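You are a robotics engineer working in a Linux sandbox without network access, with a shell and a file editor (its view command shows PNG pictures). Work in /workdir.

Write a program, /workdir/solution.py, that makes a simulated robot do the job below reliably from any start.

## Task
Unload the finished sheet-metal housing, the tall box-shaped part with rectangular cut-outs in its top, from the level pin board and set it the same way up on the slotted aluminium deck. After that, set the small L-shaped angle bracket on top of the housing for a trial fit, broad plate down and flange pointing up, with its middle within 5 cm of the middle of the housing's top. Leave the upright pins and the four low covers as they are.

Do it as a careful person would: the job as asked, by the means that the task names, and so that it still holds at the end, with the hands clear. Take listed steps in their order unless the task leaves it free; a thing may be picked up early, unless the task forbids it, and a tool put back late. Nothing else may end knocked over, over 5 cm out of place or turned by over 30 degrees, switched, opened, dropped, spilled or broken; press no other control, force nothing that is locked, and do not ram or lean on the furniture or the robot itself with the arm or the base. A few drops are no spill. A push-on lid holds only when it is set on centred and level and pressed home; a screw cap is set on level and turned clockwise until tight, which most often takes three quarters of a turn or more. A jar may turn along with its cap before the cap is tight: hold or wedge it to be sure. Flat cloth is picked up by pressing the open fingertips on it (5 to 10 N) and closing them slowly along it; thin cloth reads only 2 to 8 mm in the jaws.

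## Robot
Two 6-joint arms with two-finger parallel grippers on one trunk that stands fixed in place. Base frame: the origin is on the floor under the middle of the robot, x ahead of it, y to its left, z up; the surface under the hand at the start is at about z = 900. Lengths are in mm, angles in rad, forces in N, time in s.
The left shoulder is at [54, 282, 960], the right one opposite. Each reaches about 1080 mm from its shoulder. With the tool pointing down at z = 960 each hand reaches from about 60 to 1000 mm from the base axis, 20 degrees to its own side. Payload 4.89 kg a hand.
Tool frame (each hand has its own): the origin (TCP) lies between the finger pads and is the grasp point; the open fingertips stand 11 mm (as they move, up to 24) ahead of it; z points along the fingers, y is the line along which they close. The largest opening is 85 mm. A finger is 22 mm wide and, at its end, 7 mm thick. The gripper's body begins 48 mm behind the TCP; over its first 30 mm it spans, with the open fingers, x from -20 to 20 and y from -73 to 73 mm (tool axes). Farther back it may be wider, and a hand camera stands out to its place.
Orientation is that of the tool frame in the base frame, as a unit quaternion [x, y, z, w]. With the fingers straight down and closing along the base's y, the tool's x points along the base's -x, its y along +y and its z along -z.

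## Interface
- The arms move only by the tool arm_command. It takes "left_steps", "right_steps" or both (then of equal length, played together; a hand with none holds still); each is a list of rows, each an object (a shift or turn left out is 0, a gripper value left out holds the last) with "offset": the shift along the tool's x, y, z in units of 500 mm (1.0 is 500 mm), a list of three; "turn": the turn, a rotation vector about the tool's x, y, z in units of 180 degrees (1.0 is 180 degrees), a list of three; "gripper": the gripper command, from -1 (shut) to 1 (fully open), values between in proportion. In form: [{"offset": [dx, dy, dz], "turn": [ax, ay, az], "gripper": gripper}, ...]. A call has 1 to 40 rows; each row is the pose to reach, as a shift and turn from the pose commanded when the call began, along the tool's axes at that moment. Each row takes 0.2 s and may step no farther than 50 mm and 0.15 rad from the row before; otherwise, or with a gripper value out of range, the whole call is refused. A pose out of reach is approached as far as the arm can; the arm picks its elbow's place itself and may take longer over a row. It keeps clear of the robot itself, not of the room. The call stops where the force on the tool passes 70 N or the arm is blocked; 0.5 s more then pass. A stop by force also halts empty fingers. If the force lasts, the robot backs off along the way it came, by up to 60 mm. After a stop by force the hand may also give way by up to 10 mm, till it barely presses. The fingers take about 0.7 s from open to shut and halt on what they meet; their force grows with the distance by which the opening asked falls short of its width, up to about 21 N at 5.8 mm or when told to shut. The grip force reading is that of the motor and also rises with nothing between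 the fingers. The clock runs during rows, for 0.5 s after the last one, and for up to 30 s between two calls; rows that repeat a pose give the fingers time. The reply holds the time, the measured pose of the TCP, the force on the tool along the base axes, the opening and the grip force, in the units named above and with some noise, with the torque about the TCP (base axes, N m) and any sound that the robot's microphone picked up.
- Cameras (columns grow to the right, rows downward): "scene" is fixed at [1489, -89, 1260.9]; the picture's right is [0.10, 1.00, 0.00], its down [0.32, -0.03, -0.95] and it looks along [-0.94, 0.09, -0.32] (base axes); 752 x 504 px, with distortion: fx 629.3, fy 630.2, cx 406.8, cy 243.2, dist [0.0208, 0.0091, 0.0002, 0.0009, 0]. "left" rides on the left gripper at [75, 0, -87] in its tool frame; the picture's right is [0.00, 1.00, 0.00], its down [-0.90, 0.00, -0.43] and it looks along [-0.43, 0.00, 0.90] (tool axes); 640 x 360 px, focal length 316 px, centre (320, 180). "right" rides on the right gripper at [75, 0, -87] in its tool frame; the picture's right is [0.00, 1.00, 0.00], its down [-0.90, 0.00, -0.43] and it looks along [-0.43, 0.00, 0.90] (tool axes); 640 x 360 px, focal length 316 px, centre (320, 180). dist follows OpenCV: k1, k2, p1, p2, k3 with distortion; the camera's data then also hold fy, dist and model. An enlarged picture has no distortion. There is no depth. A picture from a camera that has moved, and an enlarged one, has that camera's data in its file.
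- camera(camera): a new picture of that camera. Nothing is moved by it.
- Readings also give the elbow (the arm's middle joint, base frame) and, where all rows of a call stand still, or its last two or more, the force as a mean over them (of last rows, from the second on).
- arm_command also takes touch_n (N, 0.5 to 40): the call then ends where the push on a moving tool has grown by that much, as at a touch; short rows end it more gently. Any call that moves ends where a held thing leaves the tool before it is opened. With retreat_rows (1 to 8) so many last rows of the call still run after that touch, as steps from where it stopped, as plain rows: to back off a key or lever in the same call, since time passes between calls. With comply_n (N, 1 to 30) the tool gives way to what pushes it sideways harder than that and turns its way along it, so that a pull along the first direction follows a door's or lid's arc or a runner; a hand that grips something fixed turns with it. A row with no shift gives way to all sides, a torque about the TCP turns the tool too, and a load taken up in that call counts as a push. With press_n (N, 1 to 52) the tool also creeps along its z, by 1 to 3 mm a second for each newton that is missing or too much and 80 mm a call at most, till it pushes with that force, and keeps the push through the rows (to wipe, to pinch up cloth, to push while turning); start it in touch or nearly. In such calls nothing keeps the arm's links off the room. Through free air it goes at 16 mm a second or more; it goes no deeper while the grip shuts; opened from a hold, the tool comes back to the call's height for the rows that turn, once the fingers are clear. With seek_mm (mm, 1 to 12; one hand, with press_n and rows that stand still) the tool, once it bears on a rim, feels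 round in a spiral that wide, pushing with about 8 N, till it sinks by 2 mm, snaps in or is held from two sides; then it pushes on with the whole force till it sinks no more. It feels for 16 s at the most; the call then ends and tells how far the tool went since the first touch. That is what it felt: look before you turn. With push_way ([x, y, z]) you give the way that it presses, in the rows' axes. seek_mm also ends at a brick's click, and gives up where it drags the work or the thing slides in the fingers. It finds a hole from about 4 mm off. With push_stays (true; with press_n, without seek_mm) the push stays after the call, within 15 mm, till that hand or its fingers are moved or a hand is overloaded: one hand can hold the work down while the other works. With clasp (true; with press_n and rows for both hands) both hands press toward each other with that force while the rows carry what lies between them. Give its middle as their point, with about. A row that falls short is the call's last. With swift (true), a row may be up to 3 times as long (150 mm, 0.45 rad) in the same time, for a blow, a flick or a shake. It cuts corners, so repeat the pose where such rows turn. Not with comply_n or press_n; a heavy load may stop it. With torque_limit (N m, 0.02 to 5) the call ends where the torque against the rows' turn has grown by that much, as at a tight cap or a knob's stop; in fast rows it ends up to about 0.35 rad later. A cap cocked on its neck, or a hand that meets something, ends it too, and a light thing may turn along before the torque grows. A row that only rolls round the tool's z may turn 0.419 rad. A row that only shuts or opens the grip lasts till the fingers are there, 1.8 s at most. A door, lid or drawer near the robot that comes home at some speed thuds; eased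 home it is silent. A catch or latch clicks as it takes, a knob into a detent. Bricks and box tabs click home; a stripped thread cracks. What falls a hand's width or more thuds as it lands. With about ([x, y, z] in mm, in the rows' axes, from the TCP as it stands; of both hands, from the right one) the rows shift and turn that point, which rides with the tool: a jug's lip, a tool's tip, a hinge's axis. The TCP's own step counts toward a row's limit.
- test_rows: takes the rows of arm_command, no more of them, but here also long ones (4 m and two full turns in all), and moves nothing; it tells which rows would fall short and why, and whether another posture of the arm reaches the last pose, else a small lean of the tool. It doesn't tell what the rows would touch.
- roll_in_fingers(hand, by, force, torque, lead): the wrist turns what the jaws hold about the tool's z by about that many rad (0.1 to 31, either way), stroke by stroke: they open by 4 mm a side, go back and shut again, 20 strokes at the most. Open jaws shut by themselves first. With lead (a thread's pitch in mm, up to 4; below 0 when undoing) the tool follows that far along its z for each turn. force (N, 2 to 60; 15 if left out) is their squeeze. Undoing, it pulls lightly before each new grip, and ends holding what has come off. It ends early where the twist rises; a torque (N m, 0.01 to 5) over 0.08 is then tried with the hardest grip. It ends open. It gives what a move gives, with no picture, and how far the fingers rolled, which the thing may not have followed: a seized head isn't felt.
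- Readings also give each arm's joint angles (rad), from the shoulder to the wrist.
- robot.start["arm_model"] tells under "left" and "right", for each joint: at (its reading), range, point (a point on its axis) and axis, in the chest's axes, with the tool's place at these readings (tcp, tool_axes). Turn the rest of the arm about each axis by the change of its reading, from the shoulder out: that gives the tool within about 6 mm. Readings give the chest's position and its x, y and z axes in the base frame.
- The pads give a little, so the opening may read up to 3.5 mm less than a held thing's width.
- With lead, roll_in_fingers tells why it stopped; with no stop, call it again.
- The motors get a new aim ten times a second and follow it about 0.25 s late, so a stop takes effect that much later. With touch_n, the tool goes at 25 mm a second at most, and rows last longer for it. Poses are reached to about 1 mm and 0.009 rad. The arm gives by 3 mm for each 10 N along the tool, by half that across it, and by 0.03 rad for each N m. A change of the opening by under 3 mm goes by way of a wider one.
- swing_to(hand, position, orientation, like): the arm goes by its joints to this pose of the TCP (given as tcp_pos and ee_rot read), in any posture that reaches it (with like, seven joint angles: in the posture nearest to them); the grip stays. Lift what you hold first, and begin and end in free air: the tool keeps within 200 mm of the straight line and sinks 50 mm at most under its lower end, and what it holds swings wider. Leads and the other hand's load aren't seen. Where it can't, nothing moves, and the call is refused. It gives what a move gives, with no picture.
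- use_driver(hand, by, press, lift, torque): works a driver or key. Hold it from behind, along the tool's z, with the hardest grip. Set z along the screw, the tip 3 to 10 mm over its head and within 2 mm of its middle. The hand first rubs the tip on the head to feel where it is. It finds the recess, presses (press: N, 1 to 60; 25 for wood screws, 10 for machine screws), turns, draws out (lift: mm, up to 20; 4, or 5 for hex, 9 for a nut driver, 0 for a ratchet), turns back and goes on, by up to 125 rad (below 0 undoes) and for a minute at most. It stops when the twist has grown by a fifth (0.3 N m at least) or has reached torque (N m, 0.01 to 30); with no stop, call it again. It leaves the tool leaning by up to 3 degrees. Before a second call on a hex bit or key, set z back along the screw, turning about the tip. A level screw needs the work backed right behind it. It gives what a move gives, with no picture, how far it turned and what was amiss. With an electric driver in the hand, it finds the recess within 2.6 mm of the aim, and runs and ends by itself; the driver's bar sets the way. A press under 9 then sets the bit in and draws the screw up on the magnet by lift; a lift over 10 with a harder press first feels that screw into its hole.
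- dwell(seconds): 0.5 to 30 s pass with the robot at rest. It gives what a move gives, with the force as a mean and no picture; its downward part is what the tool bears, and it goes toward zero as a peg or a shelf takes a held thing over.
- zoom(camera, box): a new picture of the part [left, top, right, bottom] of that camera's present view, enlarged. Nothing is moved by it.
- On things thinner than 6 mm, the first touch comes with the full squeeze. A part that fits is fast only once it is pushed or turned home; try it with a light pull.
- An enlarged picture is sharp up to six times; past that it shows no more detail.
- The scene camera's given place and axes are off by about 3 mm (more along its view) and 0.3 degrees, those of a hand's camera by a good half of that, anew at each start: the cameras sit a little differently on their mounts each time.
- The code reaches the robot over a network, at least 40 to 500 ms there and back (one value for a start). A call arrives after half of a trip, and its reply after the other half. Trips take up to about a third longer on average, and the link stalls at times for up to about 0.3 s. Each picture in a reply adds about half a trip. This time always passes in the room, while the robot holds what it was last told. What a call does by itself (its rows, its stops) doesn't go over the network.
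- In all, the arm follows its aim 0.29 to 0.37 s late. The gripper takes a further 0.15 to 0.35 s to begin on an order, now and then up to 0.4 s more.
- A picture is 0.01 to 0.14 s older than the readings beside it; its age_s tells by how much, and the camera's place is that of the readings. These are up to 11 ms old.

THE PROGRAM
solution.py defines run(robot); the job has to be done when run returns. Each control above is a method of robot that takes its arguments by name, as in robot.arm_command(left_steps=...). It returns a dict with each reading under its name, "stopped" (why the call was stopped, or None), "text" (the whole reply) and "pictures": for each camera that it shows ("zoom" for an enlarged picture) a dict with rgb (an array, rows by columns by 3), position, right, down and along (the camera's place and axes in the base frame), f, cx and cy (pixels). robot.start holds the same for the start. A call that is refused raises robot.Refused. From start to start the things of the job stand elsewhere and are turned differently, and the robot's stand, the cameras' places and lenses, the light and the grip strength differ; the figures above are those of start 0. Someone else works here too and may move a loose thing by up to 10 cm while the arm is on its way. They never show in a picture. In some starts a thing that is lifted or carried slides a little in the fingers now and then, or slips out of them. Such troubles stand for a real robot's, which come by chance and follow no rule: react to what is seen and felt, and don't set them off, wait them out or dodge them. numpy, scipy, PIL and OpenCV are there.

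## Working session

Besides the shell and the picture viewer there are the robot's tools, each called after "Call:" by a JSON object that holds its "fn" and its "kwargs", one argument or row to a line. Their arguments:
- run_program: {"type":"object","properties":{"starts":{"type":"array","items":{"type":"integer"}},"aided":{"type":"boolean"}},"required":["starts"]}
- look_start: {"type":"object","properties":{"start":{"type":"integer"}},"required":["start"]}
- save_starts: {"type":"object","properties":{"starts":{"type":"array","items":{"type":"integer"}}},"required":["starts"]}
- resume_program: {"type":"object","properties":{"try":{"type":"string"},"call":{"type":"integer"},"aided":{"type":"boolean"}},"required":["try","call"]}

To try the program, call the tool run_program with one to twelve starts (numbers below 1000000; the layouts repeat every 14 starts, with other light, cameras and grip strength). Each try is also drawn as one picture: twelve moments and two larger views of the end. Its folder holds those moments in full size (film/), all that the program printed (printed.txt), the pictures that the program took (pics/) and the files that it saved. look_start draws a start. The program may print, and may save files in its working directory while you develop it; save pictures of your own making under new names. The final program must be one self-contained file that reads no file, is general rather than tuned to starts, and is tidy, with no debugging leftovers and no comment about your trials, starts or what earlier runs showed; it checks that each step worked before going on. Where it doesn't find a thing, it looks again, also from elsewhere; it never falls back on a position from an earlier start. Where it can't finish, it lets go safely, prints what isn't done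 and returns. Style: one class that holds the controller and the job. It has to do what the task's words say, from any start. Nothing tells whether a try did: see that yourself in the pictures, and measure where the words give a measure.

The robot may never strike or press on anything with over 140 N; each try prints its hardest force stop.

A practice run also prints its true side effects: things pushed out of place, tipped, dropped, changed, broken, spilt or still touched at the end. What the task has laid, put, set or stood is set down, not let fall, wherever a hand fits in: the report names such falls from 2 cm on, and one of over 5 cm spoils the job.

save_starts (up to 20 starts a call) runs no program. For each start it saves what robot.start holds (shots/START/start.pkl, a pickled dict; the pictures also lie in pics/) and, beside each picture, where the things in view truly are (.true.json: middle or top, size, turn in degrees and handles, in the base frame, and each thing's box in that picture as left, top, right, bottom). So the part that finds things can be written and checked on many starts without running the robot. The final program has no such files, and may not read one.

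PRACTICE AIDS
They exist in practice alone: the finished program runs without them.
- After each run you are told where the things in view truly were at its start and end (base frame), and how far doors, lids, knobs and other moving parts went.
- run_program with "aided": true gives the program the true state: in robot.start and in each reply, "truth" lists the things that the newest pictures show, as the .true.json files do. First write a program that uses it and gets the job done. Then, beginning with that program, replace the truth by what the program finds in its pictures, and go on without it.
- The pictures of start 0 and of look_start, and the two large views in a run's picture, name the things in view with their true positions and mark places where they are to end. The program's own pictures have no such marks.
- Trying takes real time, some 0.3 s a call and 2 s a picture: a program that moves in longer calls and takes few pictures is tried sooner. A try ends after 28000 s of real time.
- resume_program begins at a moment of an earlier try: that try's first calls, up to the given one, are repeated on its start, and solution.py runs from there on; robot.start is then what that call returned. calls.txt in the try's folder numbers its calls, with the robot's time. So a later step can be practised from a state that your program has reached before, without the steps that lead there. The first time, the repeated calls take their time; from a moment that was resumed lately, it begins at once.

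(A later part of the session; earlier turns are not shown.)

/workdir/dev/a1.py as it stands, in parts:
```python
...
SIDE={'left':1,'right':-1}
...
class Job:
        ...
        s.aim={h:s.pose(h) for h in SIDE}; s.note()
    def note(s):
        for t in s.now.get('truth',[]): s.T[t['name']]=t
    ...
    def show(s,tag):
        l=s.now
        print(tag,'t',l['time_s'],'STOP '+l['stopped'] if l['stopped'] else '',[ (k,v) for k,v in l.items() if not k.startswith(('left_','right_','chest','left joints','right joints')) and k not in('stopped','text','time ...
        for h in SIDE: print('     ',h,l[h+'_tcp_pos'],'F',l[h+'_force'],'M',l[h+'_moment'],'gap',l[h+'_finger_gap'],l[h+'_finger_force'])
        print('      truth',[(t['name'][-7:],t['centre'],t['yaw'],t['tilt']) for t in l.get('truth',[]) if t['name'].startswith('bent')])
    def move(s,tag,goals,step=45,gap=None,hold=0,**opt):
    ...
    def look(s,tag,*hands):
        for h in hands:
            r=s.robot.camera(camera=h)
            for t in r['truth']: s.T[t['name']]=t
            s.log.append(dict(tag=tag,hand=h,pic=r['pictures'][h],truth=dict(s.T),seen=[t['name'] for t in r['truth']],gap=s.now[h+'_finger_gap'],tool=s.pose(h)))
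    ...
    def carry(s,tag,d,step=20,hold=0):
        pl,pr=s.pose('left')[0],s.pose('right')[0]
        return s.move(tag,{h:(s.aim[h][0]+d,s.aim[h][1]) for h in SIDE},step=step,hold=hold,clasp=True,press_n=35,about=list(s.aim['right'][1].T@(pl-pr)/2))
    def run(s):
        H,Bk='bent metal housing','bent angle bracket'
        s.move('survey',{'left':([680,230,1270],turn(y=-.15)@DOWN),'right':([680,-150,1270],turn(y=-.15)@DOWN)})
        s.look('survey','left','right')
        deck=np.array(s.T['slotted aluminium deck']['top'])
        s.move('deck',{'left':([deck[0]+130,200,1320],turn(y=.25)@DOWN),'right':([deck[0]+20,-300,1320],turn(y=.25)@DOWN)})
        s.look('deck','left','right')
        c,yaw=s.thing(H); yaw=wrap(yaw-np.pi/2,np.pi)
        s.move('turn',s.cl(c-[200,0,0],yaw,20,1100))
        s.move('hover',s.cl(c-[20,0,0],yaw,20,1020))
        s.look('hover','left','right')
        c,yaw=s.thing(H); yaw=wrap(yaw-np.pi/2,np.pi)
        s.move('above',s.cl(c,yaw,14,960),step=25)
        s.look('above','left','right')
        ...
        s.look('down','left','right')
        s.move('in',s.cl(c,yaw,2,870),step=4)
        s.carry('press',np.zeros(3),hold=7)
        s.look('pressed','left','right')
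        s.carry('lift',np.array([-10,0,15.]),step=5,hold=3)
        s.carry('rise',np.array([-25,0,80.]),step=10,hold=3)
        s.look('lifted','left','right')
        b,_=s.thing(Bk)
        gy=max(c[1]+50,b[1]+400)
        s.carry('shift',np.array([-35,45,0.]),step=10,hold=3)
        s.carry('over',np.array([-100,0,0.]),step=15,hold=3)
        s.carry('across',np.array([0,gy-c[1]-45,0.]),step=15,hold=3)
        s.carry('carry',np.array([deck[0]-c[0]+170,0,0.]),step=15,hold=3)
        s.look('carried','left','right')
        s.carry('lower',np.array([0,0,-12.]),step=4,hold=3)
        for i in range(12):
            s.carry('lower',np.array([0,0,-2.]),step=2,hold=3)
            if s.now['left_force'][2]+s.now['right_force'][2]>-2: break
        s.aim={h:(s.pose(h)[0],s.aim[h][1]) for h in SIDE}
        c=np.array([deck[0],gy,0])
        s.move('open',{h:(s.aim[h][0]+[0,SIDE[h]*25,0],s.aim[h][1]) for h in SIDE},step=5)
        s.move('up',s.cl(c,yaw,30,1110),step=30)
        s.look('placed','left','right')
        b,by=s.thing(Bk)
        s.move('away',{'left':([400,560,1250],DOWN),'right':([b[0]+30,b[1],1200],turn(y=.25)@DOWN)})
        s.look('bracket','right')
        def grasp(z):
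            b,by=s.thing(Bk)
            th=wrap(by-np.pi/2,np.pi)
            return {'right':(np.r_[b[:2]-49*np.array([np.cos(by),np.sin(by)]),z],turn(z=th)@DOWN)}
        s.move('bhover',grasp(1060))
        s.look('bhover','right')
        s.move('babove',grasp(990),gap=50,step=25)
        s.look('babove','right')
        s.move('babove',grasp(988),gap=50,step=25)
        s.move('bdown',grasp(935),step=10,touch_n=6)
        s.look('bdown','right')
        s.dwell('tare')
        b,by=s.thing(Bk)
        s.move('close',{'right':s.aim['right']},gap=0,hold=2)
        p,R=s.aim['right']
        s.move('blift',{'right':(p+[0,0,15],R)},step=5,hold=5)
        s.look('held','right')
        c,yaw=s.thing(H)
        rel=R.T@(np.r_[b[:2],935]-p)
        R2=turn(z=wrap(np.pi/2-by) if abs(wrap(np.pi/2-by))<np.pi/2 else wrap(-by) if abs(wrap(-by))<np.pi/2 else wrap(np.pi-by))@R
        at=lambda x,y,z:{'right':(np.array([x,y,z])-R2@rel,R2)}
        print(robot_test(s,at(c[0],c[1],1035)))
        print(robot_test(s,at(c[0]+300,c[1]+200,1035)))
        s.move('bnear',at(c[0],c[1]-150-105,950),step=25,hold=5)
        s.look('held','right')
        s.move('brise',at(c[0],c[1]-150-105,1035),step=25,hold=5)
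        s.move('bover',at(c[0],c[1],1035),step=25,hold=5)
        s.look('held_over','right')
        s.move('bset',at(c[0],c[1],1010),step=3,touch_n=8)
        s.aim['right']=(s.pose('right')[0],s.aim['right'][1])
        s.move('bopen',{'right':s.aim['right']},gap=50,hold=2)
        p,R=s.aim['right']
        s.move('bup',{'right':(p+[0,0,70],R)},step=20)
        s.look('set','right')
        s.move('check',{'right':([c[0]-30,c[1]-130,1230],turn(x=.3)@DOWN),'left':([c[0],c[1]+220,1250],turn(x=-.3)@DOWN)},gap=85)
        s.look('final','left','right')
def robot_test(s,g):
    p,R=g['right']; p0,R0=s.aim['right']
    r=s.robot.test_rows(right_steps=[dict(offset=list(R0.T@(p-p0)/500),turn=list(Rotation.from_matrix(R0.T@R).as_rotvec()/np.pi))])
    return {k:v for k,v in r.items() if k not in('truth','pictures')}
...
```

```bash
cd /workdir; cat > dev/pl.py <<'EOF'
import sys,re
L=open(sys.argv[1]).read().split('\n')
out=[];cur=''
for l in L:
    if l.startswith('      '):
        l=re.sub(r' M \[.*?\]','',l.strip()).replace('truth ','').replace("'",'').replace('.0,',',').replace('.0]',']').replace(', ',',')
        cur+=' | '+l
    else:
        out.append(cur); cur=l.replace(' []','')[:int(sys.argv[2]) if len(sys.argv)>2 else 60]
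print('\n'.join(out))
EOF
python3 dev/pl.py runs/004_start3/printed.txt | cut -c1-250; grep -n "^{" runs/004_start3/printed.txt | cut -c1-600; echo;  python3 dev/pl.py runs/004_start11/printed.txt | sed -n 9,22p| cut -c1-250
```

```text
survey t 2.9  | left [678.1,228.6,1270.3] F [1.3,-0.4,0.1] gap 85.4 0.0 | right [679.5,-150.2,1268.8] F [-0.8,0.2,-0.3] gap 85.1 0.0 | [(housing,[939,13,867],90,0),(bracket,[537,-439,930],159,0)]
deck t 5.6  [('left hand out of reach, approached as far as  | left [646.4,204.3,1309] F [0.6,-0.1,0.3] gap 85.4 0.0 | right [530.5,-299.3,1321.8] F [0.1,-0.5,0.3] gap 85.1 0.1 | [(housing,[939,13,867],90,0),(bracket,[537,-439,930],159,0)]
turn t 9.6  | left [738.4,198.5,1099.7] F [1.1,-0.1,-0.7] gap 85.4 0.0 | right [739.4,-172.1,1098.1] F [-0.9,0.7,0.5] gap 85.1 0.0 | [(housing,[939,13,867],90,0),(bracket,[537,-439,930],159,0)]
hover t 12.4  | left [919.5,199,1021.7] F [-0.8,-0.9,-0.7] gap 85.4 0.0 | right [920.9,-170.5,1020.2] F [0.8,-0.4,0.1] gap 85.1 0.1 | [(housing,[939,13,867],90,0),(bracket,[537,-439,930],159,0),(l cover,[910,-532,842],90,0),(l cover,[1128,-531,842],9
above t 14.5  | left [939.3,193.2,960.8] F [-0.5,0.4,0.4] gap 85.4 0.0 | right [940.2,-165,961.5] F [0.1,0.3,-0.5] gap 85.1 0.0 | [(housing,[939,13,867],90,0),(bracket,[537,-439,930],159,0),(l cover,[910,-532,842],90,0)]
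above t 17.0  | left [939.4,193.3,950.5] F [0.5,0.4,-1.3] gap 85.4 0.1 | right [939,-164.7,950.2] F [0.2,-0.1,-0.8] gap 85.1 0.0 | [(housing,[939,13,867],90,0),(bracket,[537,-439,930],159,0),(l cover,[910,-532,842],90,0)]
down t 21.1  | left [938,193.1,869.2] F [-0.2,-0.1,-0.6] gap 85.4 0.0 | right [939.3,-165.9,869.3] F [-0.8,-0.3,0.3] gap 85.1 0.1 | [(housing,[939,13,867],90,0),(bracket,[537,-439,930],159,0),(l cover,[910,-532,842],90,0)]
in t 23.1  | left [938.2,180.9,869.3] F [0.6,0.2,0.7] gap 85.4 0.1 | right [938.2,-154.4,869.2] F [0.7,0.6,0.1] gap 85.1 0.1 | [(housing,[939,13,867],90,0),(bracket,[537,-439,930],159,0),(l cover,[910,-532,842],90,0)]
press t 25.5  | left [940.4,177.9,869.7] F [-1.1,34.6,-0.7] gap 85.4 0.8 | right [940.5,-151.1,869] F [0.1,-35.2,-1.8] gap 85.4 1.0 | [(housing,[941,13,867],90,0),(bracket,[537,-439,930],159,0),(l cover,[910,-532,842],90,0)]
lift t 28.3  | left [930.3,178.1,882.4] F [1.4,36.1,-3.7] gap 85.4 0.8 | right [930.9,-150.4,881.8] F [0.2,-36.3,-5.2] gap 85.4 0.9 | [(housing,[931,14,880],90,0),(bracket,[537,-439,930],159,0),(l cover,[910,-532,842],90,0)]
rise t 31.6  | left [905.4,178.2,961.4] F [-0.3,35.9,-4] gap 85.4 0.6 | right [905.7,-150.4,962] F [-0.1,-34.5,-4.5] gap 85.4 1.0 | [(housing,[906,14,960],90,0),(bracket,[537,-439,930],159,0),(l cover,[910,-532,842],90,0)]
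shift t 34.7  | left [870,223.1,962.6] F [0.9,33.2,-3.3] gap 85.4 0.5 | right [871.1,-105.5,961.3] F [0.5,-35,-4.2] gap 85.4 0.8 | [(housing,[871,59,960],90,0),(bracket,[537,-439,930],159,0),(l cover,[910,-532,842],90,0)]
over t 37.6  | left [769.8,222.9,962.8] F [-0.1,35.4,-4.5] gap 85.4 0.9 | right [770.2,-105.7,961.7] F [-0.7,-34.8,-4.2] gap 85.4 1.3 | [(housing,[770,59,960],90,0),(bracket,[537,-439,930],159,0)]
across t 39.2  | left [769.7,227.7,962.9] F [-0.5,36,-4.3] gap 85.4 0.3 | right [770.7,-101,961.9] F [0.6,-35.2,-4.4] gap 85.4 1.1 | [(housing,[770,63,961],90,0),(bracket,[537,-439,930],159,0)]
carry t 44.3  | left [510.3,227.7,964.4] F [-0.6,34.5,-3.8] gap 85.4 0.6 | right [511,-101,962.1] F [0.5,-34,-5.2] gap 85.4 1.0 | [(housing,[511,63,961],90,0),(bracket,[537,-439,930],159,0)]
lower t 47.1  | left [510.1,227.8,952.3] F [0.1,35.6,-3.7] gap 85.4 0.2 | right [510.6,-100.6,950.3] F [1.1,-35.3,-4.3] gap 85.4 1.0 | [(housing,[511,64,950],90,0),(bracket,[537,-439,930],159,0)]
lower t 48.7  | left [510.5,227.9,950.4] F [-1.3,34.7,-5] gap 85.4 0.5 | right [511.2,-100.7,948.6] F [0.2,-34.3,-3.8] gap 85.4 0.8 | [(housing,[511,64,948],90,0),(bracket,[537,-439,930],159,0)]
lower t 50.5  | left [510.6,228,948.7] F [0.4,35.6,-4.1] gap 85.4 0.3 | right [511.1,-100.7,946.2] F [0.2,-34.6,-4.7] gap 85.4 1.5 | [(housing,[511,64,946],90,0),(bracket,[537,-439,930],159,0)]
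lower t 52.1  | left [510.4,227.9,946.5] F [-0.3,35.2,-3.9] gap 85.4 0.4 | right [510.8,-100.7,944.9] F [0.2,-34.8,-4.6] gap 85.4 0.7 | [(housing,[511,64,944],90,0),(bracket,[537,-439,930],159,0)]
lower t 53.8  | left [510.5,227.6,945] F [0.1,34.5,-3.2] gap 85.4 1.1 | right [510.8,-101.1,944] F [-1.6,-35.2,-1.4] gap 85.4 1.7 | [(housing,[511,63,943],90,0),(bracket,[537,-439,930],159,0)]
lower t 55.4  | left [510.5,227.7,944.8] F [-0.3,33.6,0.3] gap 85.4 1.1 | right [510.8,-101,943.9] F [-1.2,-35.4,3.1] gap 85.4 1.5 | [(housing,[511,63,942],90,0),(bracket,[537,-439,930],159,0)]
open t 57.2  | left [509.5,242,942.6] F [-0.3,-0.9,-0.3] gap 85.2 0.0 | right [509.6,-114.8,941.9] F [0.4,0.3,-0.4] gap 85.4 0.0 | [(housing,[510,63,942],90,0),(bracket,[537,-439,930],159,0)]
up t 60.2  | left [511.5,259.3,1108.4] F [1.4,0.6,-0.6] gap 85.2 0.1 | right [510.4,-131.9,1111.3] F [0.6,-0.5,0.2] gap 85.4 0.1 | [(housing,[510,63,942],90,0),(bracket,[537,-439,930],159,0)]
away t 64.2  | left [400.7,560.9,1249.5] F [-0.2,0,-0.5] gap 85.2 0.0 | right [567.2,-439.6,1200.8] F [-1.1,-0.1,-1.4] gap 85.4 0.1 | [(housing,[510,63,942],90,0),(bracket,[537,-439,930],159,0)]
bhover t 67.3  | left [400.5,560.9,1249.5] F [1.1,0.9,-0.2] gap 85.2 0.1 | right [583.1,-456.6,1060.6] F [0.8,-0.5,0.1] gap 85.4 0.1 | [(housing,[510,63,942],90,0),(bracket,[537,-439,930],159,0),(l cover,[910,-532,842],90,0)]
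babove t 69.0  | left [400.5,560.9,1249.5] F [0.2,-0.5,-0.7] gap 85.2 0.0 | right [583.1,-457.7,991.9] F [0,-0.5,-0.6] gap 50.1 0.1 | [(housing,[510,63,942],90,0),(bracket,[537,-439,930],159,0),(l cover,[910,-532,842],90,0)]
babove t 70.3  | left [400.5,560.9,1249.5] F [-0.2,-1.4,-0.1] gap 85.2 0.1 | right [582,-457.3,990.1] F [0.4,-0.3,0] gap 50.1 0.0 | [(housing,[510,63,942],90,0),(bracket,[537,-439,930],159,0),(l cover,[910,-532,842],90,0)]
bdown t 73.2  | left [400.6,560.9,1249.5] F [0.4,-0.7,-0.3] gap 85.2 0.0 | right [581.8,-457.6,935.7] F [0.4,0.1,0] gap 50.4 0.0 | [(housing,[510,63,942],90,0),(bracket,[537,-439,930],159,0),(l cover,[910,-532,842],90,0)]
tare t 75.2  | left [400.5,560.9,1249.5] F [0.2,0.2,0.6] gap 85.2 0.0 | right [581.7,-457.7,935.6] F [-0.1,0,0] gap 49.9 0.0 | [(housing,[510,63,942],90,0),(bracket,[537,-439,930],159,0),(l cover,[910,-532,842],90,0)]
close t 77.4  | left [400.5,560.9,1249.5] F [0.7,-0.6,0] gap 85.2 0.2 | right [581.7,-457.7,935.5] F [0.3,0.5,0.3] gap 2.0 33.9 | [(housing,[510,63,942],90,0),(bracket,[537,-439,930],159,0),(l cover,[910,-532,842],90,0)]
blift t 79.9  | left [400.6,560.9,1249.5] F [0.6,0.3,-0.8] gap 85.2 0.1 | right [582.1,-457.2,950.7] F [0.2,-1,-0.7] gap 2.0 33.6 | [(housing,[510,63,942],90,0),(bracket,[537,-438,945],159,0),(l cover,[910,-532,842],90,0)]
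{'stopped': None, 'text': 'every row is in reach', 'every ro
{'stopped': None, 'text': 'right hand would fall short: row 
bnear t 84.4  | left [400.6,560.9,1249.5] F [0.4,0.4,-0.4] gap 85.2 0.1 | right [510.1,-242.4,950.8] F [-1,1,-0.7] gap 2.0 33.9 | [(housing,[510,63,942],90,0),(bracket,[506,-194,930],90,0)]
brise t 86.6 STOP stopped in row 7 (right hand): the held th | left [400.5,560.9,1249.5] F [-0.8,0.6,-0.3] gap 85.2 0.1 | right [511.1,-242.2,1035.5] F [-0.1,-0.4,-0.4] gap 0.0 32.0 | [(housing,[510,63,942],90,0),(bracket,[506,-194,930],90,0)]
bover t 90.6  | left [400.6,560.8,1249.5] F [-0.6,-0.5,-0.7] gap 85.2 0.0 | right [509.3,13.7,1034.6] F [-0.5,0.7,0.1] gap 0.0 31.8 | [(housing,[510,63,942],90,0),(bracket,[506,-194,930],90,0)]
bset t 93.5  | left [400.6,560.9,1249.5] F [-0.2,1,-0.6] gap 85.2 0.0 | right [510,13.9,1010] F [0.8,-0.1,-0.1] gap 0.0 31.7 | [(housing,[510,63,942],90,0),(bracket,[506,-194,930],90,0)]
bopen t 95.6  | left [400.5,560.9,1249.5] F [0.4,-0.8,-0.2] gap 85.2 0.2 | right [510,13.8,1009.9] F [0.3,0.7,0.8] gap 50.1 0.0 | [(housing,[510,63,942],90,0),(bracket,[506,-194,930],90,0)]
bup t 97.2  | left [400.5,560.9,1249.5] F [-0.2,0.6,-0.1] gap 85.2 0.0 | right [510.8,15.5,1081.3] F [0,0,0.9] gap 50.1 0.1 | [(housing,[510,63,942],90,0),(bracket,[506,-194,930],90,0)]
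check t 99.7  | left [512.1,283.5,1247.8] F [0,0.5,-0.4] gap 85.2 0.1 | right [479.2,-67.1,1230.3] F [-0.4,1,-0.3] gap 84.7 0.0 | [(housing,[510,63,942],90,0),(bracket,[506,-194,930],90,0)]
125:{'stopped': None, 'text': 'every row is in reach', 'every row is in reach': ''}
126:{'stopped': None, 'text': 'right hand would fall short: row 1 (row 1: joint 3 at its end (1 is at the shoulder); short by 132.0 mm and 0.209 rad; no clear posture reaches the last pose from here)', 'right hand would fall short': 'row 1 (row 1: joint 3 at its end (1 is at the shoulder); short by 132.0 mm and 0.209 rad; no clear posture reaches the last pose from here)'}

in t 19.2  | left [936,280.8,868.5] F [0.8,-0.5,0.2] gap 85.2 0.1 | right [938.9,-53.4,870.1] F [-0.3,-0.2,0.3] gap 85.4 0.1 | [(housing,[939,113,867],90,0),(bracket,[660,-124,930],-30,0),(l cover,[910,-432,842],90,0)]
press t 21.5  | left [937.1,278,868.8] F [-0.5,35.5,-1.1] gap 85.5 0.5 | right [941.3,-50.6,871.5] F [-1.7,-34.9,0.7] gap 85.4 0.8 | [(housing,[941,114,867],90,0),(bracket,[660,-124,930],-30,0),(l cover,[910,-432,842],90,0)]
lift t 23.9  | left [927.2,278.4,881.7] F [1.1,34.5,-4.5] gap 85.5 0.1 | right [931.4,-50.4,883.6] F [0.2,-34.7,-4.2] gap 85.4 0.8 | [(housing,[931,114,880],90,0),(bracket,[660,-124,930],-30,0),(l cover,[910,-432,842],90,0)]
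rise t 27.0  | left [902.6,277.6,961.5] F [-0.4,35.1,-3.3] gap 85.5 0.3 | right [906.2,-50.9,963.9] F [-0.2,-35.2,-4.8] gap 85.4 0.8 | [(housing,[906,113,960],90,0),(bracket,[660,-124,930],-30,0),(l cover,[910,-432,842],90,0)]
shift t 29.6  | left [867.1,322.8,962.5] F [-0.3,36,-4.6] gap 85.5 0.4 | right [872,-5.9,962.9] F [-0.2,-35.5,-4.2] gap 85.4 0.9 | [(housing,[871,159,960],90,0),(bracket,[660,-124,930],-30,0),(l cover,[910,-432,842],90,0)]
over t 32.4  | left [767.2,323.2,963.3] F [0.8,34.1,-3.7] gap 85.5 0.4 | right [771.2,-5.6,963.4] F [0,-34.5,-3.7] gap 85.4 0.8 | [(housing,[771,159,961],90,0),(bracket,[660,-124,930],-30,0)]
across t 35.2  | left [766.4,437,964.7] F [1.5,18,-2] gap 85.5 0.5 | right [771.2,108.1,963] F [-3.1,-37.1,-4.8] gap 85.4 0.7 | [(housing,[771,272,944],90,1),(bracket,[660,-124,930],-30,0)]
carry t 40.1  | left [507.4,441.2,966.8] F [-0.5,34.1,-4.3] gap 85.9 1.4 | right [511.7,112.9,962.4] F [0,-34.9,-4.6] gap 85.4 1.0 | [(housing,[512,277,945],90,0),(bracket,[660,-124,930],-30,0)]
lower t 42.5  | left [507,441,962.4] F [-4.1,34.6,14] gap 86.6 2.7 | right [510.7,112.7,959.2] F [-2.6,-36.3,12.2] gap 86.1 1.8 | [(housing,[512,277,942],90,0),(bracket,[660,-124,930],-30,0)]
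lower t 44.0  | left [507.7,440.8,959.8] F [-3.3,32.6,12.3] gap 87.2 4.7 | right [510.6,112.7,958.7] F [-2.8,-36.7,15.3] gap 86.1 2.4 | [(housing,[512,277,942],90,0),(bracket,[660,-124,930],-30,0)]
open t 45.4 STOP stopped in row 5 (left hand): the held thin | left [507.6,442.7,952.6] F [0,-0.6,0.2] gap 85.1 0.1 | right [508.6,109.9,951.1] F [0,-0.2,1.6] gap 85.3 0.1 | [(housing,[512,277,942],90,0),(bracket,[660,-124,930],-30,0)]
up t 47.3  | left [509.8,474.8,1111.2] F [-0.2,1,0.5] gap 85.1 0.0 | right [509.4,80.3,1109.5] F [0,-0.2,-0.7] gap 85.3 0.0 | [(housing,[512,277,942],90,0),(bracket,[660,-124,930],-30,0)]
away t 50.8  | left [402.5,560.6,1250.7] F [0.4,0.4,0.2] gap 85.1 0.0 | right [686.8,-124.2,1199.5] F [-0.5,-0.3,0.1] gap 85.3 0.0 | [(housing,[512,277,942],90,0),(bracket,[660,-124,930],-30,0)]
bhover t 53.5  | left [402.6,560.4,1250.5] F [-0.4,0.5,0.4] gap 85.1 0.2 | right [618,-100.1,1060.1] F [0.1,0.1,-0.1] gap 85.3 0.1 | [(housing,[512,277,942],90,0),(bracket,[660,-124,930],-30,0)]
```

```bash
cd /workdir; python3 - <<'EOF'
s=open('dev/a1.py').read()
a=s.index("        gy=max(c[1]+50"); b=s.index("        s.look('carried'")
s=s[:a]+'''        gy=max(c[1],b[1]+400); sh=min(gy-c[1],80)
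        s.carry('shift',np.array([-35,sh,0.]),step=15,hold=3)
        s.carry('over',np.array([-130,0,0.]),step=15,hold=3)
        s.carry('over',np.array([deck[0]+70-c[0]+200,0,0.]),step=15,hold=3)
        s.carry('across',np.array([-70,gy-c[1]-sh,0.]),step=15,hold=3)
'''+s[b:]
s=s.replace("""        s.carry('lower',np.array([0,0,-12.]),step=4,hold=3)
        for i in range(12):
            s.carry('lower',np.array([0,0,-2.]),step=2,hold=3)""","""        for i in range(12):
            s.carry('lower',np.array([0,0,-3.]),step=2,hold=3)""")
a=s.index("        s.move('bhover'"); b=s.index("        s.move('bset'")
body=s[a:b]
body=body.replace("        print(robot_test(s,at(c[0],c[1],1035)))\n        print(robot_test(s,at(c[0]+300,c[1]+200,1035)))\n","")
body=body.replace("s.move('brise',at(c[0],c[1]-150-105,1035),step=25,hold=5)","s.move('brise',at(c[0],c[1]-150-105,1035),step=25,hold=5)\n        if s.now['right_finger_gap']<1: s.move('reopen',{'right':(s.aim['right'][0]*[1,1,0]+[0,0,1100],s.aim['right'][1])},gap=85); s.look('lost','right'); continue")
body=body.replace("s.look('held_over','right')","s.look('held_over','right')\n        if s.now['right_finger_gap']<1: s.move('reopen',{'right':(s.aim['right'][0]*[1,1,0]+[0,0,1200],s.aim['right'][1])},gap=85); s.look('lost','right'); return\n        break")
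s=s[:a]+"        for k in range(3):\n"+''.join('    '+l+'\n' for l in body.splitlines())+s[b:]
s=s.replace("[deck[0]+130,200,1320]","[deck[0]+90,230,1300]")
s=s.replace("if t['name'].startswith('bent')])","if t['name'] in ('bent metal housing','bent angle bracket')])")
s=s.replace("        print(tag,'t'","        s.out(tag,'t'").replace("for h in SIDE: print(","for h in SIDE: s.out(").replace("        print('      truth'","        s.out('      truth'")
s=s.replace("    def note(s):","    def out(s,*a):\n        with open('trace.txt','a') as f: print(*a,file=f)\n    def note(s):")
open('dev/a2.py','w').write(s)
EOF
cp dev/a2.py solution.py; python3 -m py_compile solution.py
```

```text
(no output)
```

Call:
{"fn": "run_program", "kwargs": {
  "starts": [0,1,2,4,5,6,7,8,9,10,12,13],
  "aided": true
}}

```text
start 0: the program ran to its end; ended at 84 s after 61 calls; force stops 0; side effects: none; picture: runs/005_start0/film.png
truly, at the start (base frame, mm): bent metal housing middle [889.0, 13.0, 867.0], turned 90.0 degrees; slotted aluminium deck top [460.0, 130.0, 900.0], turned 90.0 degrees; bent angle bracket middle [351.0, -201.0, 930.0], turned -128.0 degrees
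truly, at the end (base frame, mm): bent metal housing middle [462.0, 199.0, 942.0], turned 90.0 degrees; slotted aluminium deck top [460.0, 130.0, 900.0], turned 90.0 degrees; bent angle bracket middle [464.0, 199.0, 1015.0], turned -180.0 degrees
truly, parts that move: clipped blank flange turns from -100 (shut) to 100 (open) degrees: -0 at the start, -0 to -0 on the way, -0 at the end

start 1: the program ran to its end; ended at 110 s after 67 calls; force stops 0; side effects: none; picture: runs/005_start1/film.png
truly, at the start (base frame, mm): bent metal housing middle [889.0, 113.0, 867.0], turned 90.0 degrees; slotted aluminium deck top [460.0, 230.0, 900.0], turned 90.0 degrees; bent angle bracket middle [444.0, -308.0, 930.0], turned -177.0 degrees; gauge probe middle [635.0, -668.0, 1145.0], slid to -0.0 (shut 0.0, open 28.0); locating pin middle [1027.0, 249.0, 964.0], turned 90.0 degrees
truly, at the end (base frame, mm): bent metal housing middle [460.0, 112.0, 942.0], turned 90.0 degrees; slotted aluminium deck top [460.0, 230.0, 900.0], turned 90.0 degrees; bent angle bracket middle [458.0, 112.0, 1015.0], turned -180.0 degrees
truly, parts that move: gauge probe slides from 0 (shut) to 28 (open) mm: -0 at the start, -0 to -0 on the way, -0 at the end; clipped blank flange turns from -100 (shut) to 100 (open) degrees: -0 at the start, -0 to -0 on the way, -0 at the end

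start 2: the program ran to its end; ended at 114 s after 61 calls; force stops 0; side effects: pressed on slot deck with the arm or base; picture: runs/005_start2/film.png
truly, at the start (base frame, mm): bent metal housing middle [839.0, 63.0, 867.0], turned 90.0 degrees; slotted aluminium deck top [410.0, 180.0, 900.0], turned 90.0 degrees; bent angle bracket middle [426.0, -169.0, 930.0], turned -31.0 degrees
truly, at the end (base frame, mm): bent metal housing middle [459.0, 121.0, 942.0], turned 92.0 degrees; bent angle bracket middle [421.0, 96.0, 1015.0], turned -40.0 degrees
truly, parts that move: clipped blank flange turns from -100 (shut) to 100 (open) degrees: -0 at the start, -0 to -0 on the way, -0 at the end

start 4: the program ran to its end; ended at 106 s after 67 calls; force stops 0; side effects: pressed on slot deck with the arm or base; picture: runs/005_start4/film.png
truly, at the start (base frame, mm): bent metal housing middle [839.0, 13.0, 867.0], turned 90.0 degrees; slotted aluminium deck top [410.0, 130.0, 900.0], turned 90.0 degrees; bent angle bracket middle [527.0, -327.0, 930.0], turned 170.0 degrees
truly, at the end (base frame, mm): bent metal housing middle [410.0, 73.0, 942.0], turned 90.0 degrees; bent angle bracket middle [410.0, 73.0, 1015.0], turned 90.0 degrees
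truly, parts that move: clipped blank flange turns from -100 (shut) to 100 (open) degrees: -0 at the start, -0 to -0 on the way, -0 at the end; gauge probe slides from 0 (shut) to 28 (open) mm: -0 at the start, -0 to -0 on the way, -0 at the end

start 5: the program ran to its end; ended at 96 s after 67 calls; force stops 0; side effects: none; picture: runs/005_start5/film.png
truly, at the start (base frame, mm): bent metal housing middle [939.0, 63.0, 867.0], turned 90.0 degrees; slotted aluminium deck top [510.0, 180.0, 900.0], turned 90.0 degrees; bent angle bracket middle [631.0, -233.0, 930.0], turned 148.0 degrees
truly, at the end (base frame, mm): bent metal housing middle [510.0, 167.0, 942.0], turned 90.0 degrees; slotted aluminium deck top [510.0, 180.0, 900.0], turned 90.0 degrees; bent angle bracket middle [510.0, 167.0, 1015.0], turned 90.0 degrees

start 6: the program ran to its end; ended at 142 s after 99 calls; force stops 0; side effects: pressed on slot deck with the arm or base; picture: runs/005_start6/film.png
truly, at the start (base frame, mm): bent metal housing middle [839.0, 13.0, 867.0], turned 90.0 degrees; slotted aluminium deck top [410.0, 130.0, 900.0], turned 90.0 degrees; bent angle bracket middle [445.0, -406.0, 930.0], turned -11.0 degrees
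truly, at the end (base frame, mm): bent metal housing middle [411.0, 13.0, 942.0], turned 90.0 degrees; slotted aluminium deck top [410.0, 130.0, 900.0], turned 90.0 degrees; bent angle bracket middle [445.0, -406.0, 930.0], turned -11.0 degrees
truly, parts that move: clipped blank flange turns from -100 (shut) to 100 (open) degrees: -0 at the start, -0 to -0 on the way, -0 at the end; gauge probe slides from 0 (shut) to 28 (open) mm: -0 at the start, -0 to -0 on the way, -0 at the end

start 7: the program ran to its end; ended at 96 s after 61 calls; force stops 0; side effects: none; picture: runs/005_start7/film.png
truly, at the start (base frame, mm): bent metal housing middle [889.0, 63.0, 867.0], turned 90.0 degrees; slotted aluminium deck top [460.0, 180.0, 900.0], turned 90.0 degrees; bent angle bracket middle [359.0, -185.0, 930.0], turned -97.0 degrees
truly, at the end (base frame, mm): bent metal housing middle [465.0, 216.0, 942.0], turned 90.0 degrees; bent angle bracket middle [465.0, 213.0, 1015.0], turned -180.0 degrees

start 8: the program ran to its end; ended at 108 s after 61 calls; force stops 0; side effects: housing tipped; bracket was dropped, not set down; bent angle bracket was let fall 5 cm into its place; picture: runs/005_start8/film.png
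truly, at the start (base frame, mm): bent metal housing middle [889.0, 63.0, 867.0], turned 90.0 degrees; slotted aluminium deck top [460.0, 180.0, 900.0], turned 90.0 degrees; bent angle bracket middle [408.0, -102.0, 930.0], turned -68.0 degrees
truly, at the end (base frame, mm): bent metal housing middle [507.0, 494.0, 1024.0], turned 81.0 degrees; slotted aluminium deck top [460.0, 180.0, 900.0], turned 90.0 degrees; bent angle bracket middle [510.0, 280.0, 930.0], turned -4.0 degrees
truly, parts that move: clipped blank flange turns from -100 (shut) to 100 (open) degrees: -0 at the start, -0 to -0 on the way, -0 at the end

start 9: the program ran to its end; ended at 96 s after 67 calls; force stops 0; side effects: none; picture: runs/005_start9/film.png
truly, at the start (base frame, mm): bent metal housing middle [889.0, 63.0, 867.0], turned 90.0 degrees; slotted aluminium deck top [460.0, 180.0, 900.0], turned 90.0 degrees; bent angle bracket middle [407.0, -407.0, 930.0], turned 6.0 degrees
truly, at the end (base frame, mm): bent metal housing middle [460.0, 63.0, 942.0], turned 90.0 degrees; slotted aluminium deck top [460.0, 180.0, 900.0], turned 90.0 degrees; bent angle bracket middle [459.0, 62.0, 1015.0], turned 90.0 degrees
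truly, parts that move: gauge probe slides from 0 (shut) to 28 (open) mm: -0 at the start, -0 to -0 on the way, -0 at the end; gauge test button slides from 0 (shut) to 4 (open) mm: -0 at the start, -0 to -0 on the way, -0 at the end; gauge zero button slides from 0 (shut) to 4 (open) mm: -0 at the start, -0 to -0 on the way, -0 at the end

start 10: the program ran to its end; ended at 100 s after 67 calls; force stops 0; side effects: none; picture: runs/005_start10/film.png
truly, at the start (base frame, mm): bent metal housing middle [839.0, 63.0, 867.0], turned 90.0 degrees; slotted aluminium deck top [410.0, 180.0, 900.0], turned 90.0 degrees; bent angle bracket middle [604.0, -389.0, 930.0], turned 69.0 degrees
truly, at the end (base frame, mm): bent metal housing middle [410.0, 63.0, 942.0], turned 90.0 degrees; slotted aluminium deck top [410.0, 180.0, 900.0], turned 90.0 degrees; bent angle bracket middle [410.0, 62.0, 1015.0], turned 90.0 degrees
truly, parts that move: gauge probe slides from 0 (shut) to 28 (open) mm: -0 at the start, -0 to -0 on the way, -0 at the end; gauge test button slides from 0 (shut) to 4 (open) mm: -0 at the start, -0 to -0 on the way, -0 at the end; gauge zero button slides from 0 (shut) to 4 (open) mm: -0 at the start, -0 to -0 on the way, -0 at the end

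start 12: the program ran to its end; ended at 91 s after 67 calls; force stops 0; side effects: none; picture: runs/005_start12/film.png
truly, at the start (base frame, mm): bent metal housing middle [889.0, 63.0, 867.0], turned 90.0 degrees; slotted aluminium deck top [460.0, 180.0, 900.0], turned 90.0 degrees; bent angle bracket middle [291.0, -293.0, 930.0], turned -83.0 degrees
truly, at the end (base frame, mm): bent metal housing middle [460.0, 108.0, 942.0], turned 90.0 degrees; bent angle bracket middle [461.0, 106.0, 1015.0], turned 0.0 degrees
truly, parts that move: clipped blank flange turns from -100 (shut) to 100 (open) degrees: -0 at the start, -0 to -0 on the way, -0 at the end

start 13: the program ran to its end; ended at 89 s after 61 calls; force stops 1, the hardest at 77 N; side effects: bracket was dropped, not set down; bent angle bracket was let fall 6 cm into its place; picture: runs/005_start13/film.png
truly, at the start (base frame, mm): bent metal housing middle [889.0, 63.0, 867.0], turned 90.0 degrees; slotted aluminium deck top [460.0, 180.0, 900.0], turned 90.0 degrees; bent angle bracket middle [578.0, -275.0, 930.0], turned 8.0 degrees
truly, at the end (base frame, mm): bent metal housing middle [852.0, -20.0, 867.0], turned 91.0 degrees; slotted aluminium deck top [460.0, 180.0, 900.0], turned 90.0 degrees; bent angle bracket middle [857.0, -20.0, 940.0], turned 90.0 degrees; locating pin middle [1027.0, -55.0, 964.0], turned 90.0 degrees; locating pin middle [1027.0, 199.0, 964.0], turned 90.0 degrees; bent metal cover middle [860.0, -482.0, 842.0], turned 90.0 degrees
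truly, parts that move: clipped blank flange turns from -100 (shut) to 100 (open) degrees: -0 at the start, -0 to -0 on the way, -0 at the end
```

```bash
cd /workdir; for s in 8; do echo == $s; python3 dev/pl.py runs/005_start$s/trace.txt 110| sed -n 4,24p | sed 's/ gap [0-9. ]*//g' | cut -c1-290; done; for s in 13; do echo == $s; python3 dev/pl.py runs/005_start$s/trace.txt 110| sed -n 2,10p | sed 's/ gap [0-9. ]*//g' | cut -c1-290; done;  for s in 2; do echo == $s; python3 dev/pl.py runs/005_start$s/trace.txt 140| sed -n 8,22p | sed 's/ gap [0-9. ]*//g' | cut -c1-320; done
```

```text
== 8
turn t 10.6  | left [688.4,247.5,1099.7] F [-0.6,-0.3,0]| right [688.8,-122.3,1099.8] F [0.4,0.1,0.3]| [(housing,[889,63,867],90,0),(bracket,[408,-102,930],-68,0)]
hover t 12.6  | left [869,246.9,1020.6] F [-0.4,0.3,2]| right [867.1,-122,1020.3] F [-0.2,0.1,0.1]| [(housing,[889,63,867],90,0),(bracket,[408,-102,930],-68,0)]
above t 15.6  | left [888.5,241.7,960.3] F [-0.4,0.1,0.5]| right [888.2,-115.9,959.6] F [0.3,-0.3,0.1]| [(housing,[880,39,868],89,0),(bracket,[408,-102,930],-68,0)]
above t 19.2  | left [873.3,151,949.5] F [0.5,-0.1,0.3]| right [835.5,-205.4,950.4] F [-0.8,-0.2,-0.3]| [(housing,[854,-27,867],84,0),(bracket,[408,-102,930],-68,0)]
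down t 23.5  | left [873.1,151.1,870.3] F [-0.1,0.8,-0.1]| right [835.2,-204.5,869.7] F [-0.2,0.3,0]| [(housing,[854,-27,867],84,0),(bracket,[408,-102,930],-68,0)]
in t 26.4  | left [870.9,139.2,870.2] F [0.4,0.3,-0.6]| right [837,-193.2,869.3] F [0.1,-0.4,0]| [(housing,[854,-27,867],84,0),(bracket,[408,-102,930],-68,0)]
press t 29.1  | left [871.7,137,870.4] F [2.9,33.3,-1.2]| right [839.3,-190.3,869.7] F [-3.9,-34.5,-0.8]| [(housing,[855,-27,867],84,0),(bracket,[408,-102,930],-68,0)]
lift t 32.9  | left [863.4,136.7,883.3] F [6.6,35.5,-4]| right [832,-189.8,881.3] F [5.3,-36.1,-2.6]| [(housing,[851,-27,880],85,0),(bracket,[408,-102,930],-68,0)]
rise t 36.3  | left [839.5,137.9,963.8] F [8.3,34.8,-3.2]| right [806.6,-188.6,963.1] F [2.6,-35.7,-4.6]| [(housing,[834,-27,959],86,16),(bracket,[408,-102,930],-68,0)]
shift t 40.5  | left [805.3,218.1,963.6] F [9.4,28.1,-2.2]| right [771.7,-109.3,966.4] F [2.6,-32.8,3.1]| [(housing,[821,51,964],85,35),(bracket,[408,-102,930],-68,0)]
over t 43.9  | left [675.1,218.6,971.7] F [7.3,34.5,12.5]| right [641.1,-102.6,968.9] F [-0.5,-35.9,6.4]| [(housing,[707,52,1024],79,90),(bracket,[408,-102,930],-68,0)]
over t 47.4  | left [550.7,218.5,971.1] F [9.5,34.4,14.4]| right [518,-103.1,968.9] F [-1.1,-35.6,5.1]| [(housing,[583,52,1024],79,90),(bracket,[408,-102,930],-68,0)]
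across t 52.4  | left [490.7,462.6,962.5] F [5.3,27.6,-2.3]| right [433.1,144.2,965.6] F [-5.9,-27,-2.1]| [(housing,[511,295,1024],72,90),(bracket,[412,-82,930],-48,0)]
lower t 55.8  | left [490.2,462.1,962.2] F [8.5,34,0.1]| right [434,144.7,964.8] F [-5.9,-34.1,1.5]| [(housing,[511,295,1024],72,90),(bracket,[412,-82,930],-48,0)]
open t 58.0  | left [490,475.7,958.3] F [0.7,-1.1,-0.8]| right [435.5,130,964.6] F [-1.1,1.5,0.7]| [(housing,[512,295,1024],73,90),(bracket,[412,-82,930],-48,0)]
up t 61.1  [('the left upper arm leant on something, up to 55 N', ''), ('hardest press of base, trunk or arm s | left [479.1,490.8,1110.6] F [0.6,0.5,0.1]| right [440.6,104,1108.8] F [-0.8,0.6,-0.1]| [(housing,[512,295,1024],73,90),(bracket,[412,-82,930],-48,0)]
away t 66.1  [('the left upper arm leant on something, up to 67 N', ''), ('hardest press of base, trunk or arm | left [400.3,559.9,1250.7] F [-0.8,-0.2,-0.3]| right [442.7,-82.6,1198.3] F [0.4,0.2,-0.6]| [(housing,[512,295,1024],73,90),(bracket,[412,-82,930],-48,0)]
bhover t 69.0  [('the left upper arm leant on something, up to 42 N', ''), ('hardest press of base, trunk or a | left [400.3,560,1250.5] F [0,0.4,-0.7]| right [379.1,-46.4,1059.4] F [-1,-0.2,-0.3]| [(housing,[512,295,1024],73,90),(bracket,[412,-82,930],-48,0)]
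babove t 72.1  [('the left upper arm leant on something, up to 30 N', ''), ('hardest press of base, trunk or a | left [400.4,560,1250.5] F [0.3,0.4,0]| right [378.2,-45.8,989.6] F [-0.1,0.1,0.6]| [(housing,[512,295,1024],73,90),(bracket,[412,-82,930],-48,0)]
babove t 74.1  [('the left upper arm leant on something, up to 22 N', ''), ('hardest press of base, trunk or a | left [400.4,560,1250.5] F [1,-0.3,-0.2]| right [378.7,-46.3,987.9] F [-0.5,0.4,-0.7]| [(housing,[512,295,1024],73,90),(bracket,[412,-82,930],-48,0)]
bdown t 77.2  [('the left upper arm leant on something, up to 26 N', ''), ('hardest press of base, trunk or ar | left [400.4,560,1250.5] F [-0.1,-0.7,-1]| right [379.4,-45.9,934.3] F [0,-0.2,0.5]| [(housing,[512,295,1024],73,90),(bracket,[412,-82,930],-48,0)]
== 13
survey t 2.2  | left [680.9,233.5,1270.3] F [0,0.1,0]| right [681.4,-147.5,1269.8] F [0.3,-0.7,-0.4]| [(housing,[889,63,867],90,0),(bracket,[578,-275,930],8,0)]
deck t 4.7  | left [551.8,229.6,1299.5] F [-0.6,-0.6,0.1]| right [479.3,-299.4,1322.6] F [-0.5,0.3,0.6]| [(housing,[889,63,867],90,0),(bracket,[578,-275,930],8,0)]
turn t 8.6  | left [688,248.8,1100.7] F [0.5,0.2,0.1]| right [688.7,-124.3,1099.2] F [0.3,0.5,-0.1]| [(housing,[889,63,867],90,0),(bracket,[578,-275,930],8,0)]
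hover t 10.4  | left [869.8,244.2,1018.2] F [-0.3,0.9,-0.7]| right [867.7,-120.8,1020.3] F [0.6,0.5,0.5]| [(housing,[889,63,867],90,0),(bracket,[578,-275,930],8,0)]
above t 12.3  | left [888.9,241.4,959.2] F [-0.5,0.1,-0.8]| right [887.6,-115.1,959.4] F [-0.2,0.1,-0.2]| [(housing,[889,63,867],90,0),(bracket,[578,-275,930],8,0)]
above t 13.9  | left [888.9,241.3,950.9] F [0.1,-0.5,-0.9]| right [888.9,-114.3,949.1] F [-1,-0.8,0.5]| [(housing,[859,33,868],89,0),(bracket,[578,-275,930],8,0)]
down t 15.7 STOP stopped in row 3 (right hand): the force on the tool changed by as much as was asked; the com | left [888.2,244.5,930.8] F [-0.7,0.6,0.5]| right [888.5,-114.8,932.6] F [0.5,-0.8,2.3]| [(housing,[851,25,867],89,0),(bracket,[578,-275,930],8,0)]
in t 20.7 STOP stopped in row 16 (right hand): the force on the tool passed its limit at 77 N (the readings ar | left [889.8,232.6,881.7] F [-0.1,0.3,-0.1]| right [890.2,-111.5,924.4] F [2.8,-0.3,4.6]| [(housing,[861,25,867],91,0),(bracket,[578,-275,930],8,0)]
press t 23.2  [('stops so far', '1, the hardest at 77 N')] | left [889.3,191.4,886.6] F [-1.3,3.2,-0.8]| right [891.3,-71,924.1] F [-1.2,-5.3,9.2]| [(housing,[861,25,867],91,0),(bracket,[578,-275,930],8,0)]
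== 2
down t 22.5  | left [818.7,175.8,871.1] F [0.3,-0.1,-0.4]| right [832.6,-181.5,869.5] F [0.3,0,0.4]| [(housing,[826,-3,867],92,0),(bracket,[426,-169,930],-31,0)]
in t 25.6  | left [819.6,163.9,870] F [-1,0.2,-0.9]| right [831,-169.1,868.7] F [0.5,0,-0.6]| [(housing,[826,-3,867],92,0),(bracket,[426,-169,930],-31,0)]
press t 28.2  | left [822.1,160.9,870.5] F [-2.4,34.9,0.3]| right [832.8,-167.5,868.9] F [1.3,-35.3,-1.7]| [(housing,[828,-3,867],92,0),(bracket,[426,-169,930],-31,0)]
lift t 31.8  | left [811.7,161,883.3] F [-0.7,34.9,-3.8]| right [822.5,-167.4,881.8] F [1.1,-34.4,-5.5]| [(housing,[817,-3,880],92,0),(bracket,[426,-169,930],-31,0)]
rise t 35.2  | left [786.6,161.6,962.8] F [-0.5,34.6,-4.6]| right [797.8,-167,962.5] F [0.4,-33.8,-4.4]| [(housing,[793,-3,960],92,0),(bracket,[426,-169,930],-31,0)]
shift t 39.2  | left [751.2,241.2,963.8] F [0.4,31,-3.5]| right [763.1,-87.4,961.7] F [0.7,-31.8,-4.4]| [(housing,[757,77,961],92,0),(bracket,[426,-169,930],-31,0)]
over t 42.7  | left [621.1,241.2,964.8] F [0.2,35.9,-4.1]| right [632.8,-87,962.8] F [0.9,-35.8,-4.5]| [(housing,[627,77,961],92,0),(bracket,[426,-169,930],-31,0)]
over t 46.4  | left [475.1,240.8,964.9] F [-0.5,34.6,-4.3]| right [486.4,-87.6,963] F [0.6,-33.6,-4.9]| [(housing,[481,77,961],92,0),(bracket,[426,-169,930],-31,0)]
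across t 48.3 STOP stopped in row 6 (left hand): the arm was blocked (upper arm on something outside); the commanded pose is now the measure | left [455.9,283.5,964] F [0.3,2.5,-2.7]| right [466.9,-45.9,962.2] F [0,-1.1,0.3]| [(housing,[461,119,943],92,0),(bracket,[426,-169,930],-31,0)]
lower t 51.5  [('the left upper arm leant on something, up to 31 N', ''), ('hardest press of base, trunk or arm so far', '65 N'), ('stops so | left [456.4,282.6,964.1] F [-4.3,35.1,3.1]| right [467.8,-45.9,961.8] F [-2.7,-36.1,8.2]| [(housing,[461,118,942],92,0),(bracket,[426,-169,930],-31,0)]
open t 55.3 STOP stopped in row 6 (left hand): the arm was blocked (upper arm on something outside); the commanded pose is now the measured  | left [454.4,285.7,962.2] F [-0.2,0.7,0.5]| right [466.4,-49.6,959.6] F [0.3,-0.5,0.8]| [(housing,[461,118,942],92,0),(bracket,[426,-169,930],-31,0)]
up t 56.7 STOP stopped in row 2 (left hand): the arm was blocked (upper arm on something outside); the commanded pose is now the measured on | left [452.3,287.1,963.9] F [0.7,1.9,1.4]| right [465,-48.7,961.5] F [0.1,-0.2,0.5]| [(housing,[459,122,942],92,0),(bracket,[426,-169,930],-31,0)]
away t 61.5 STOP stopped in row 2 (left hand): the arm was blocked (upper arm on something outside); the commanded pose is now the measured  | left [451.1,287.5,966] F [-0.7,1.3,0.2]| right [465.2,-49.5,962.7] F [-0.9,-0.1,-0.1]| [(housing,[459,122,942],92,0),(bracket,[426,-169,930],-31,0)]
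bhover t 63.8 STOP stopped in row 5 (left hand): the arm was blocked (upper arm on something outside); the commanded pose is now the measure | left [451.1,287.5,966] F [0.1,0.9,0.4]| right [454.5,-61,976.2] F [0,0.6,0.3]| [(housing,[459,122,942],92,0),(bracket,[425,-171,930],-31,0)]
babove t 68.8 STOP stopped in row 8 (left hand): the arm was blocked (upper arm on something outside); the commanded pose is now the measure | left [451.1,287.5,966] F [-0.4,1.6,0.1]| right [439.3,-78.8,977.7] F [-0.1,0.2,0.3]| [(housing,[459,122,942],92,0),(bracket,[421,-194,930],-27,0)]
```

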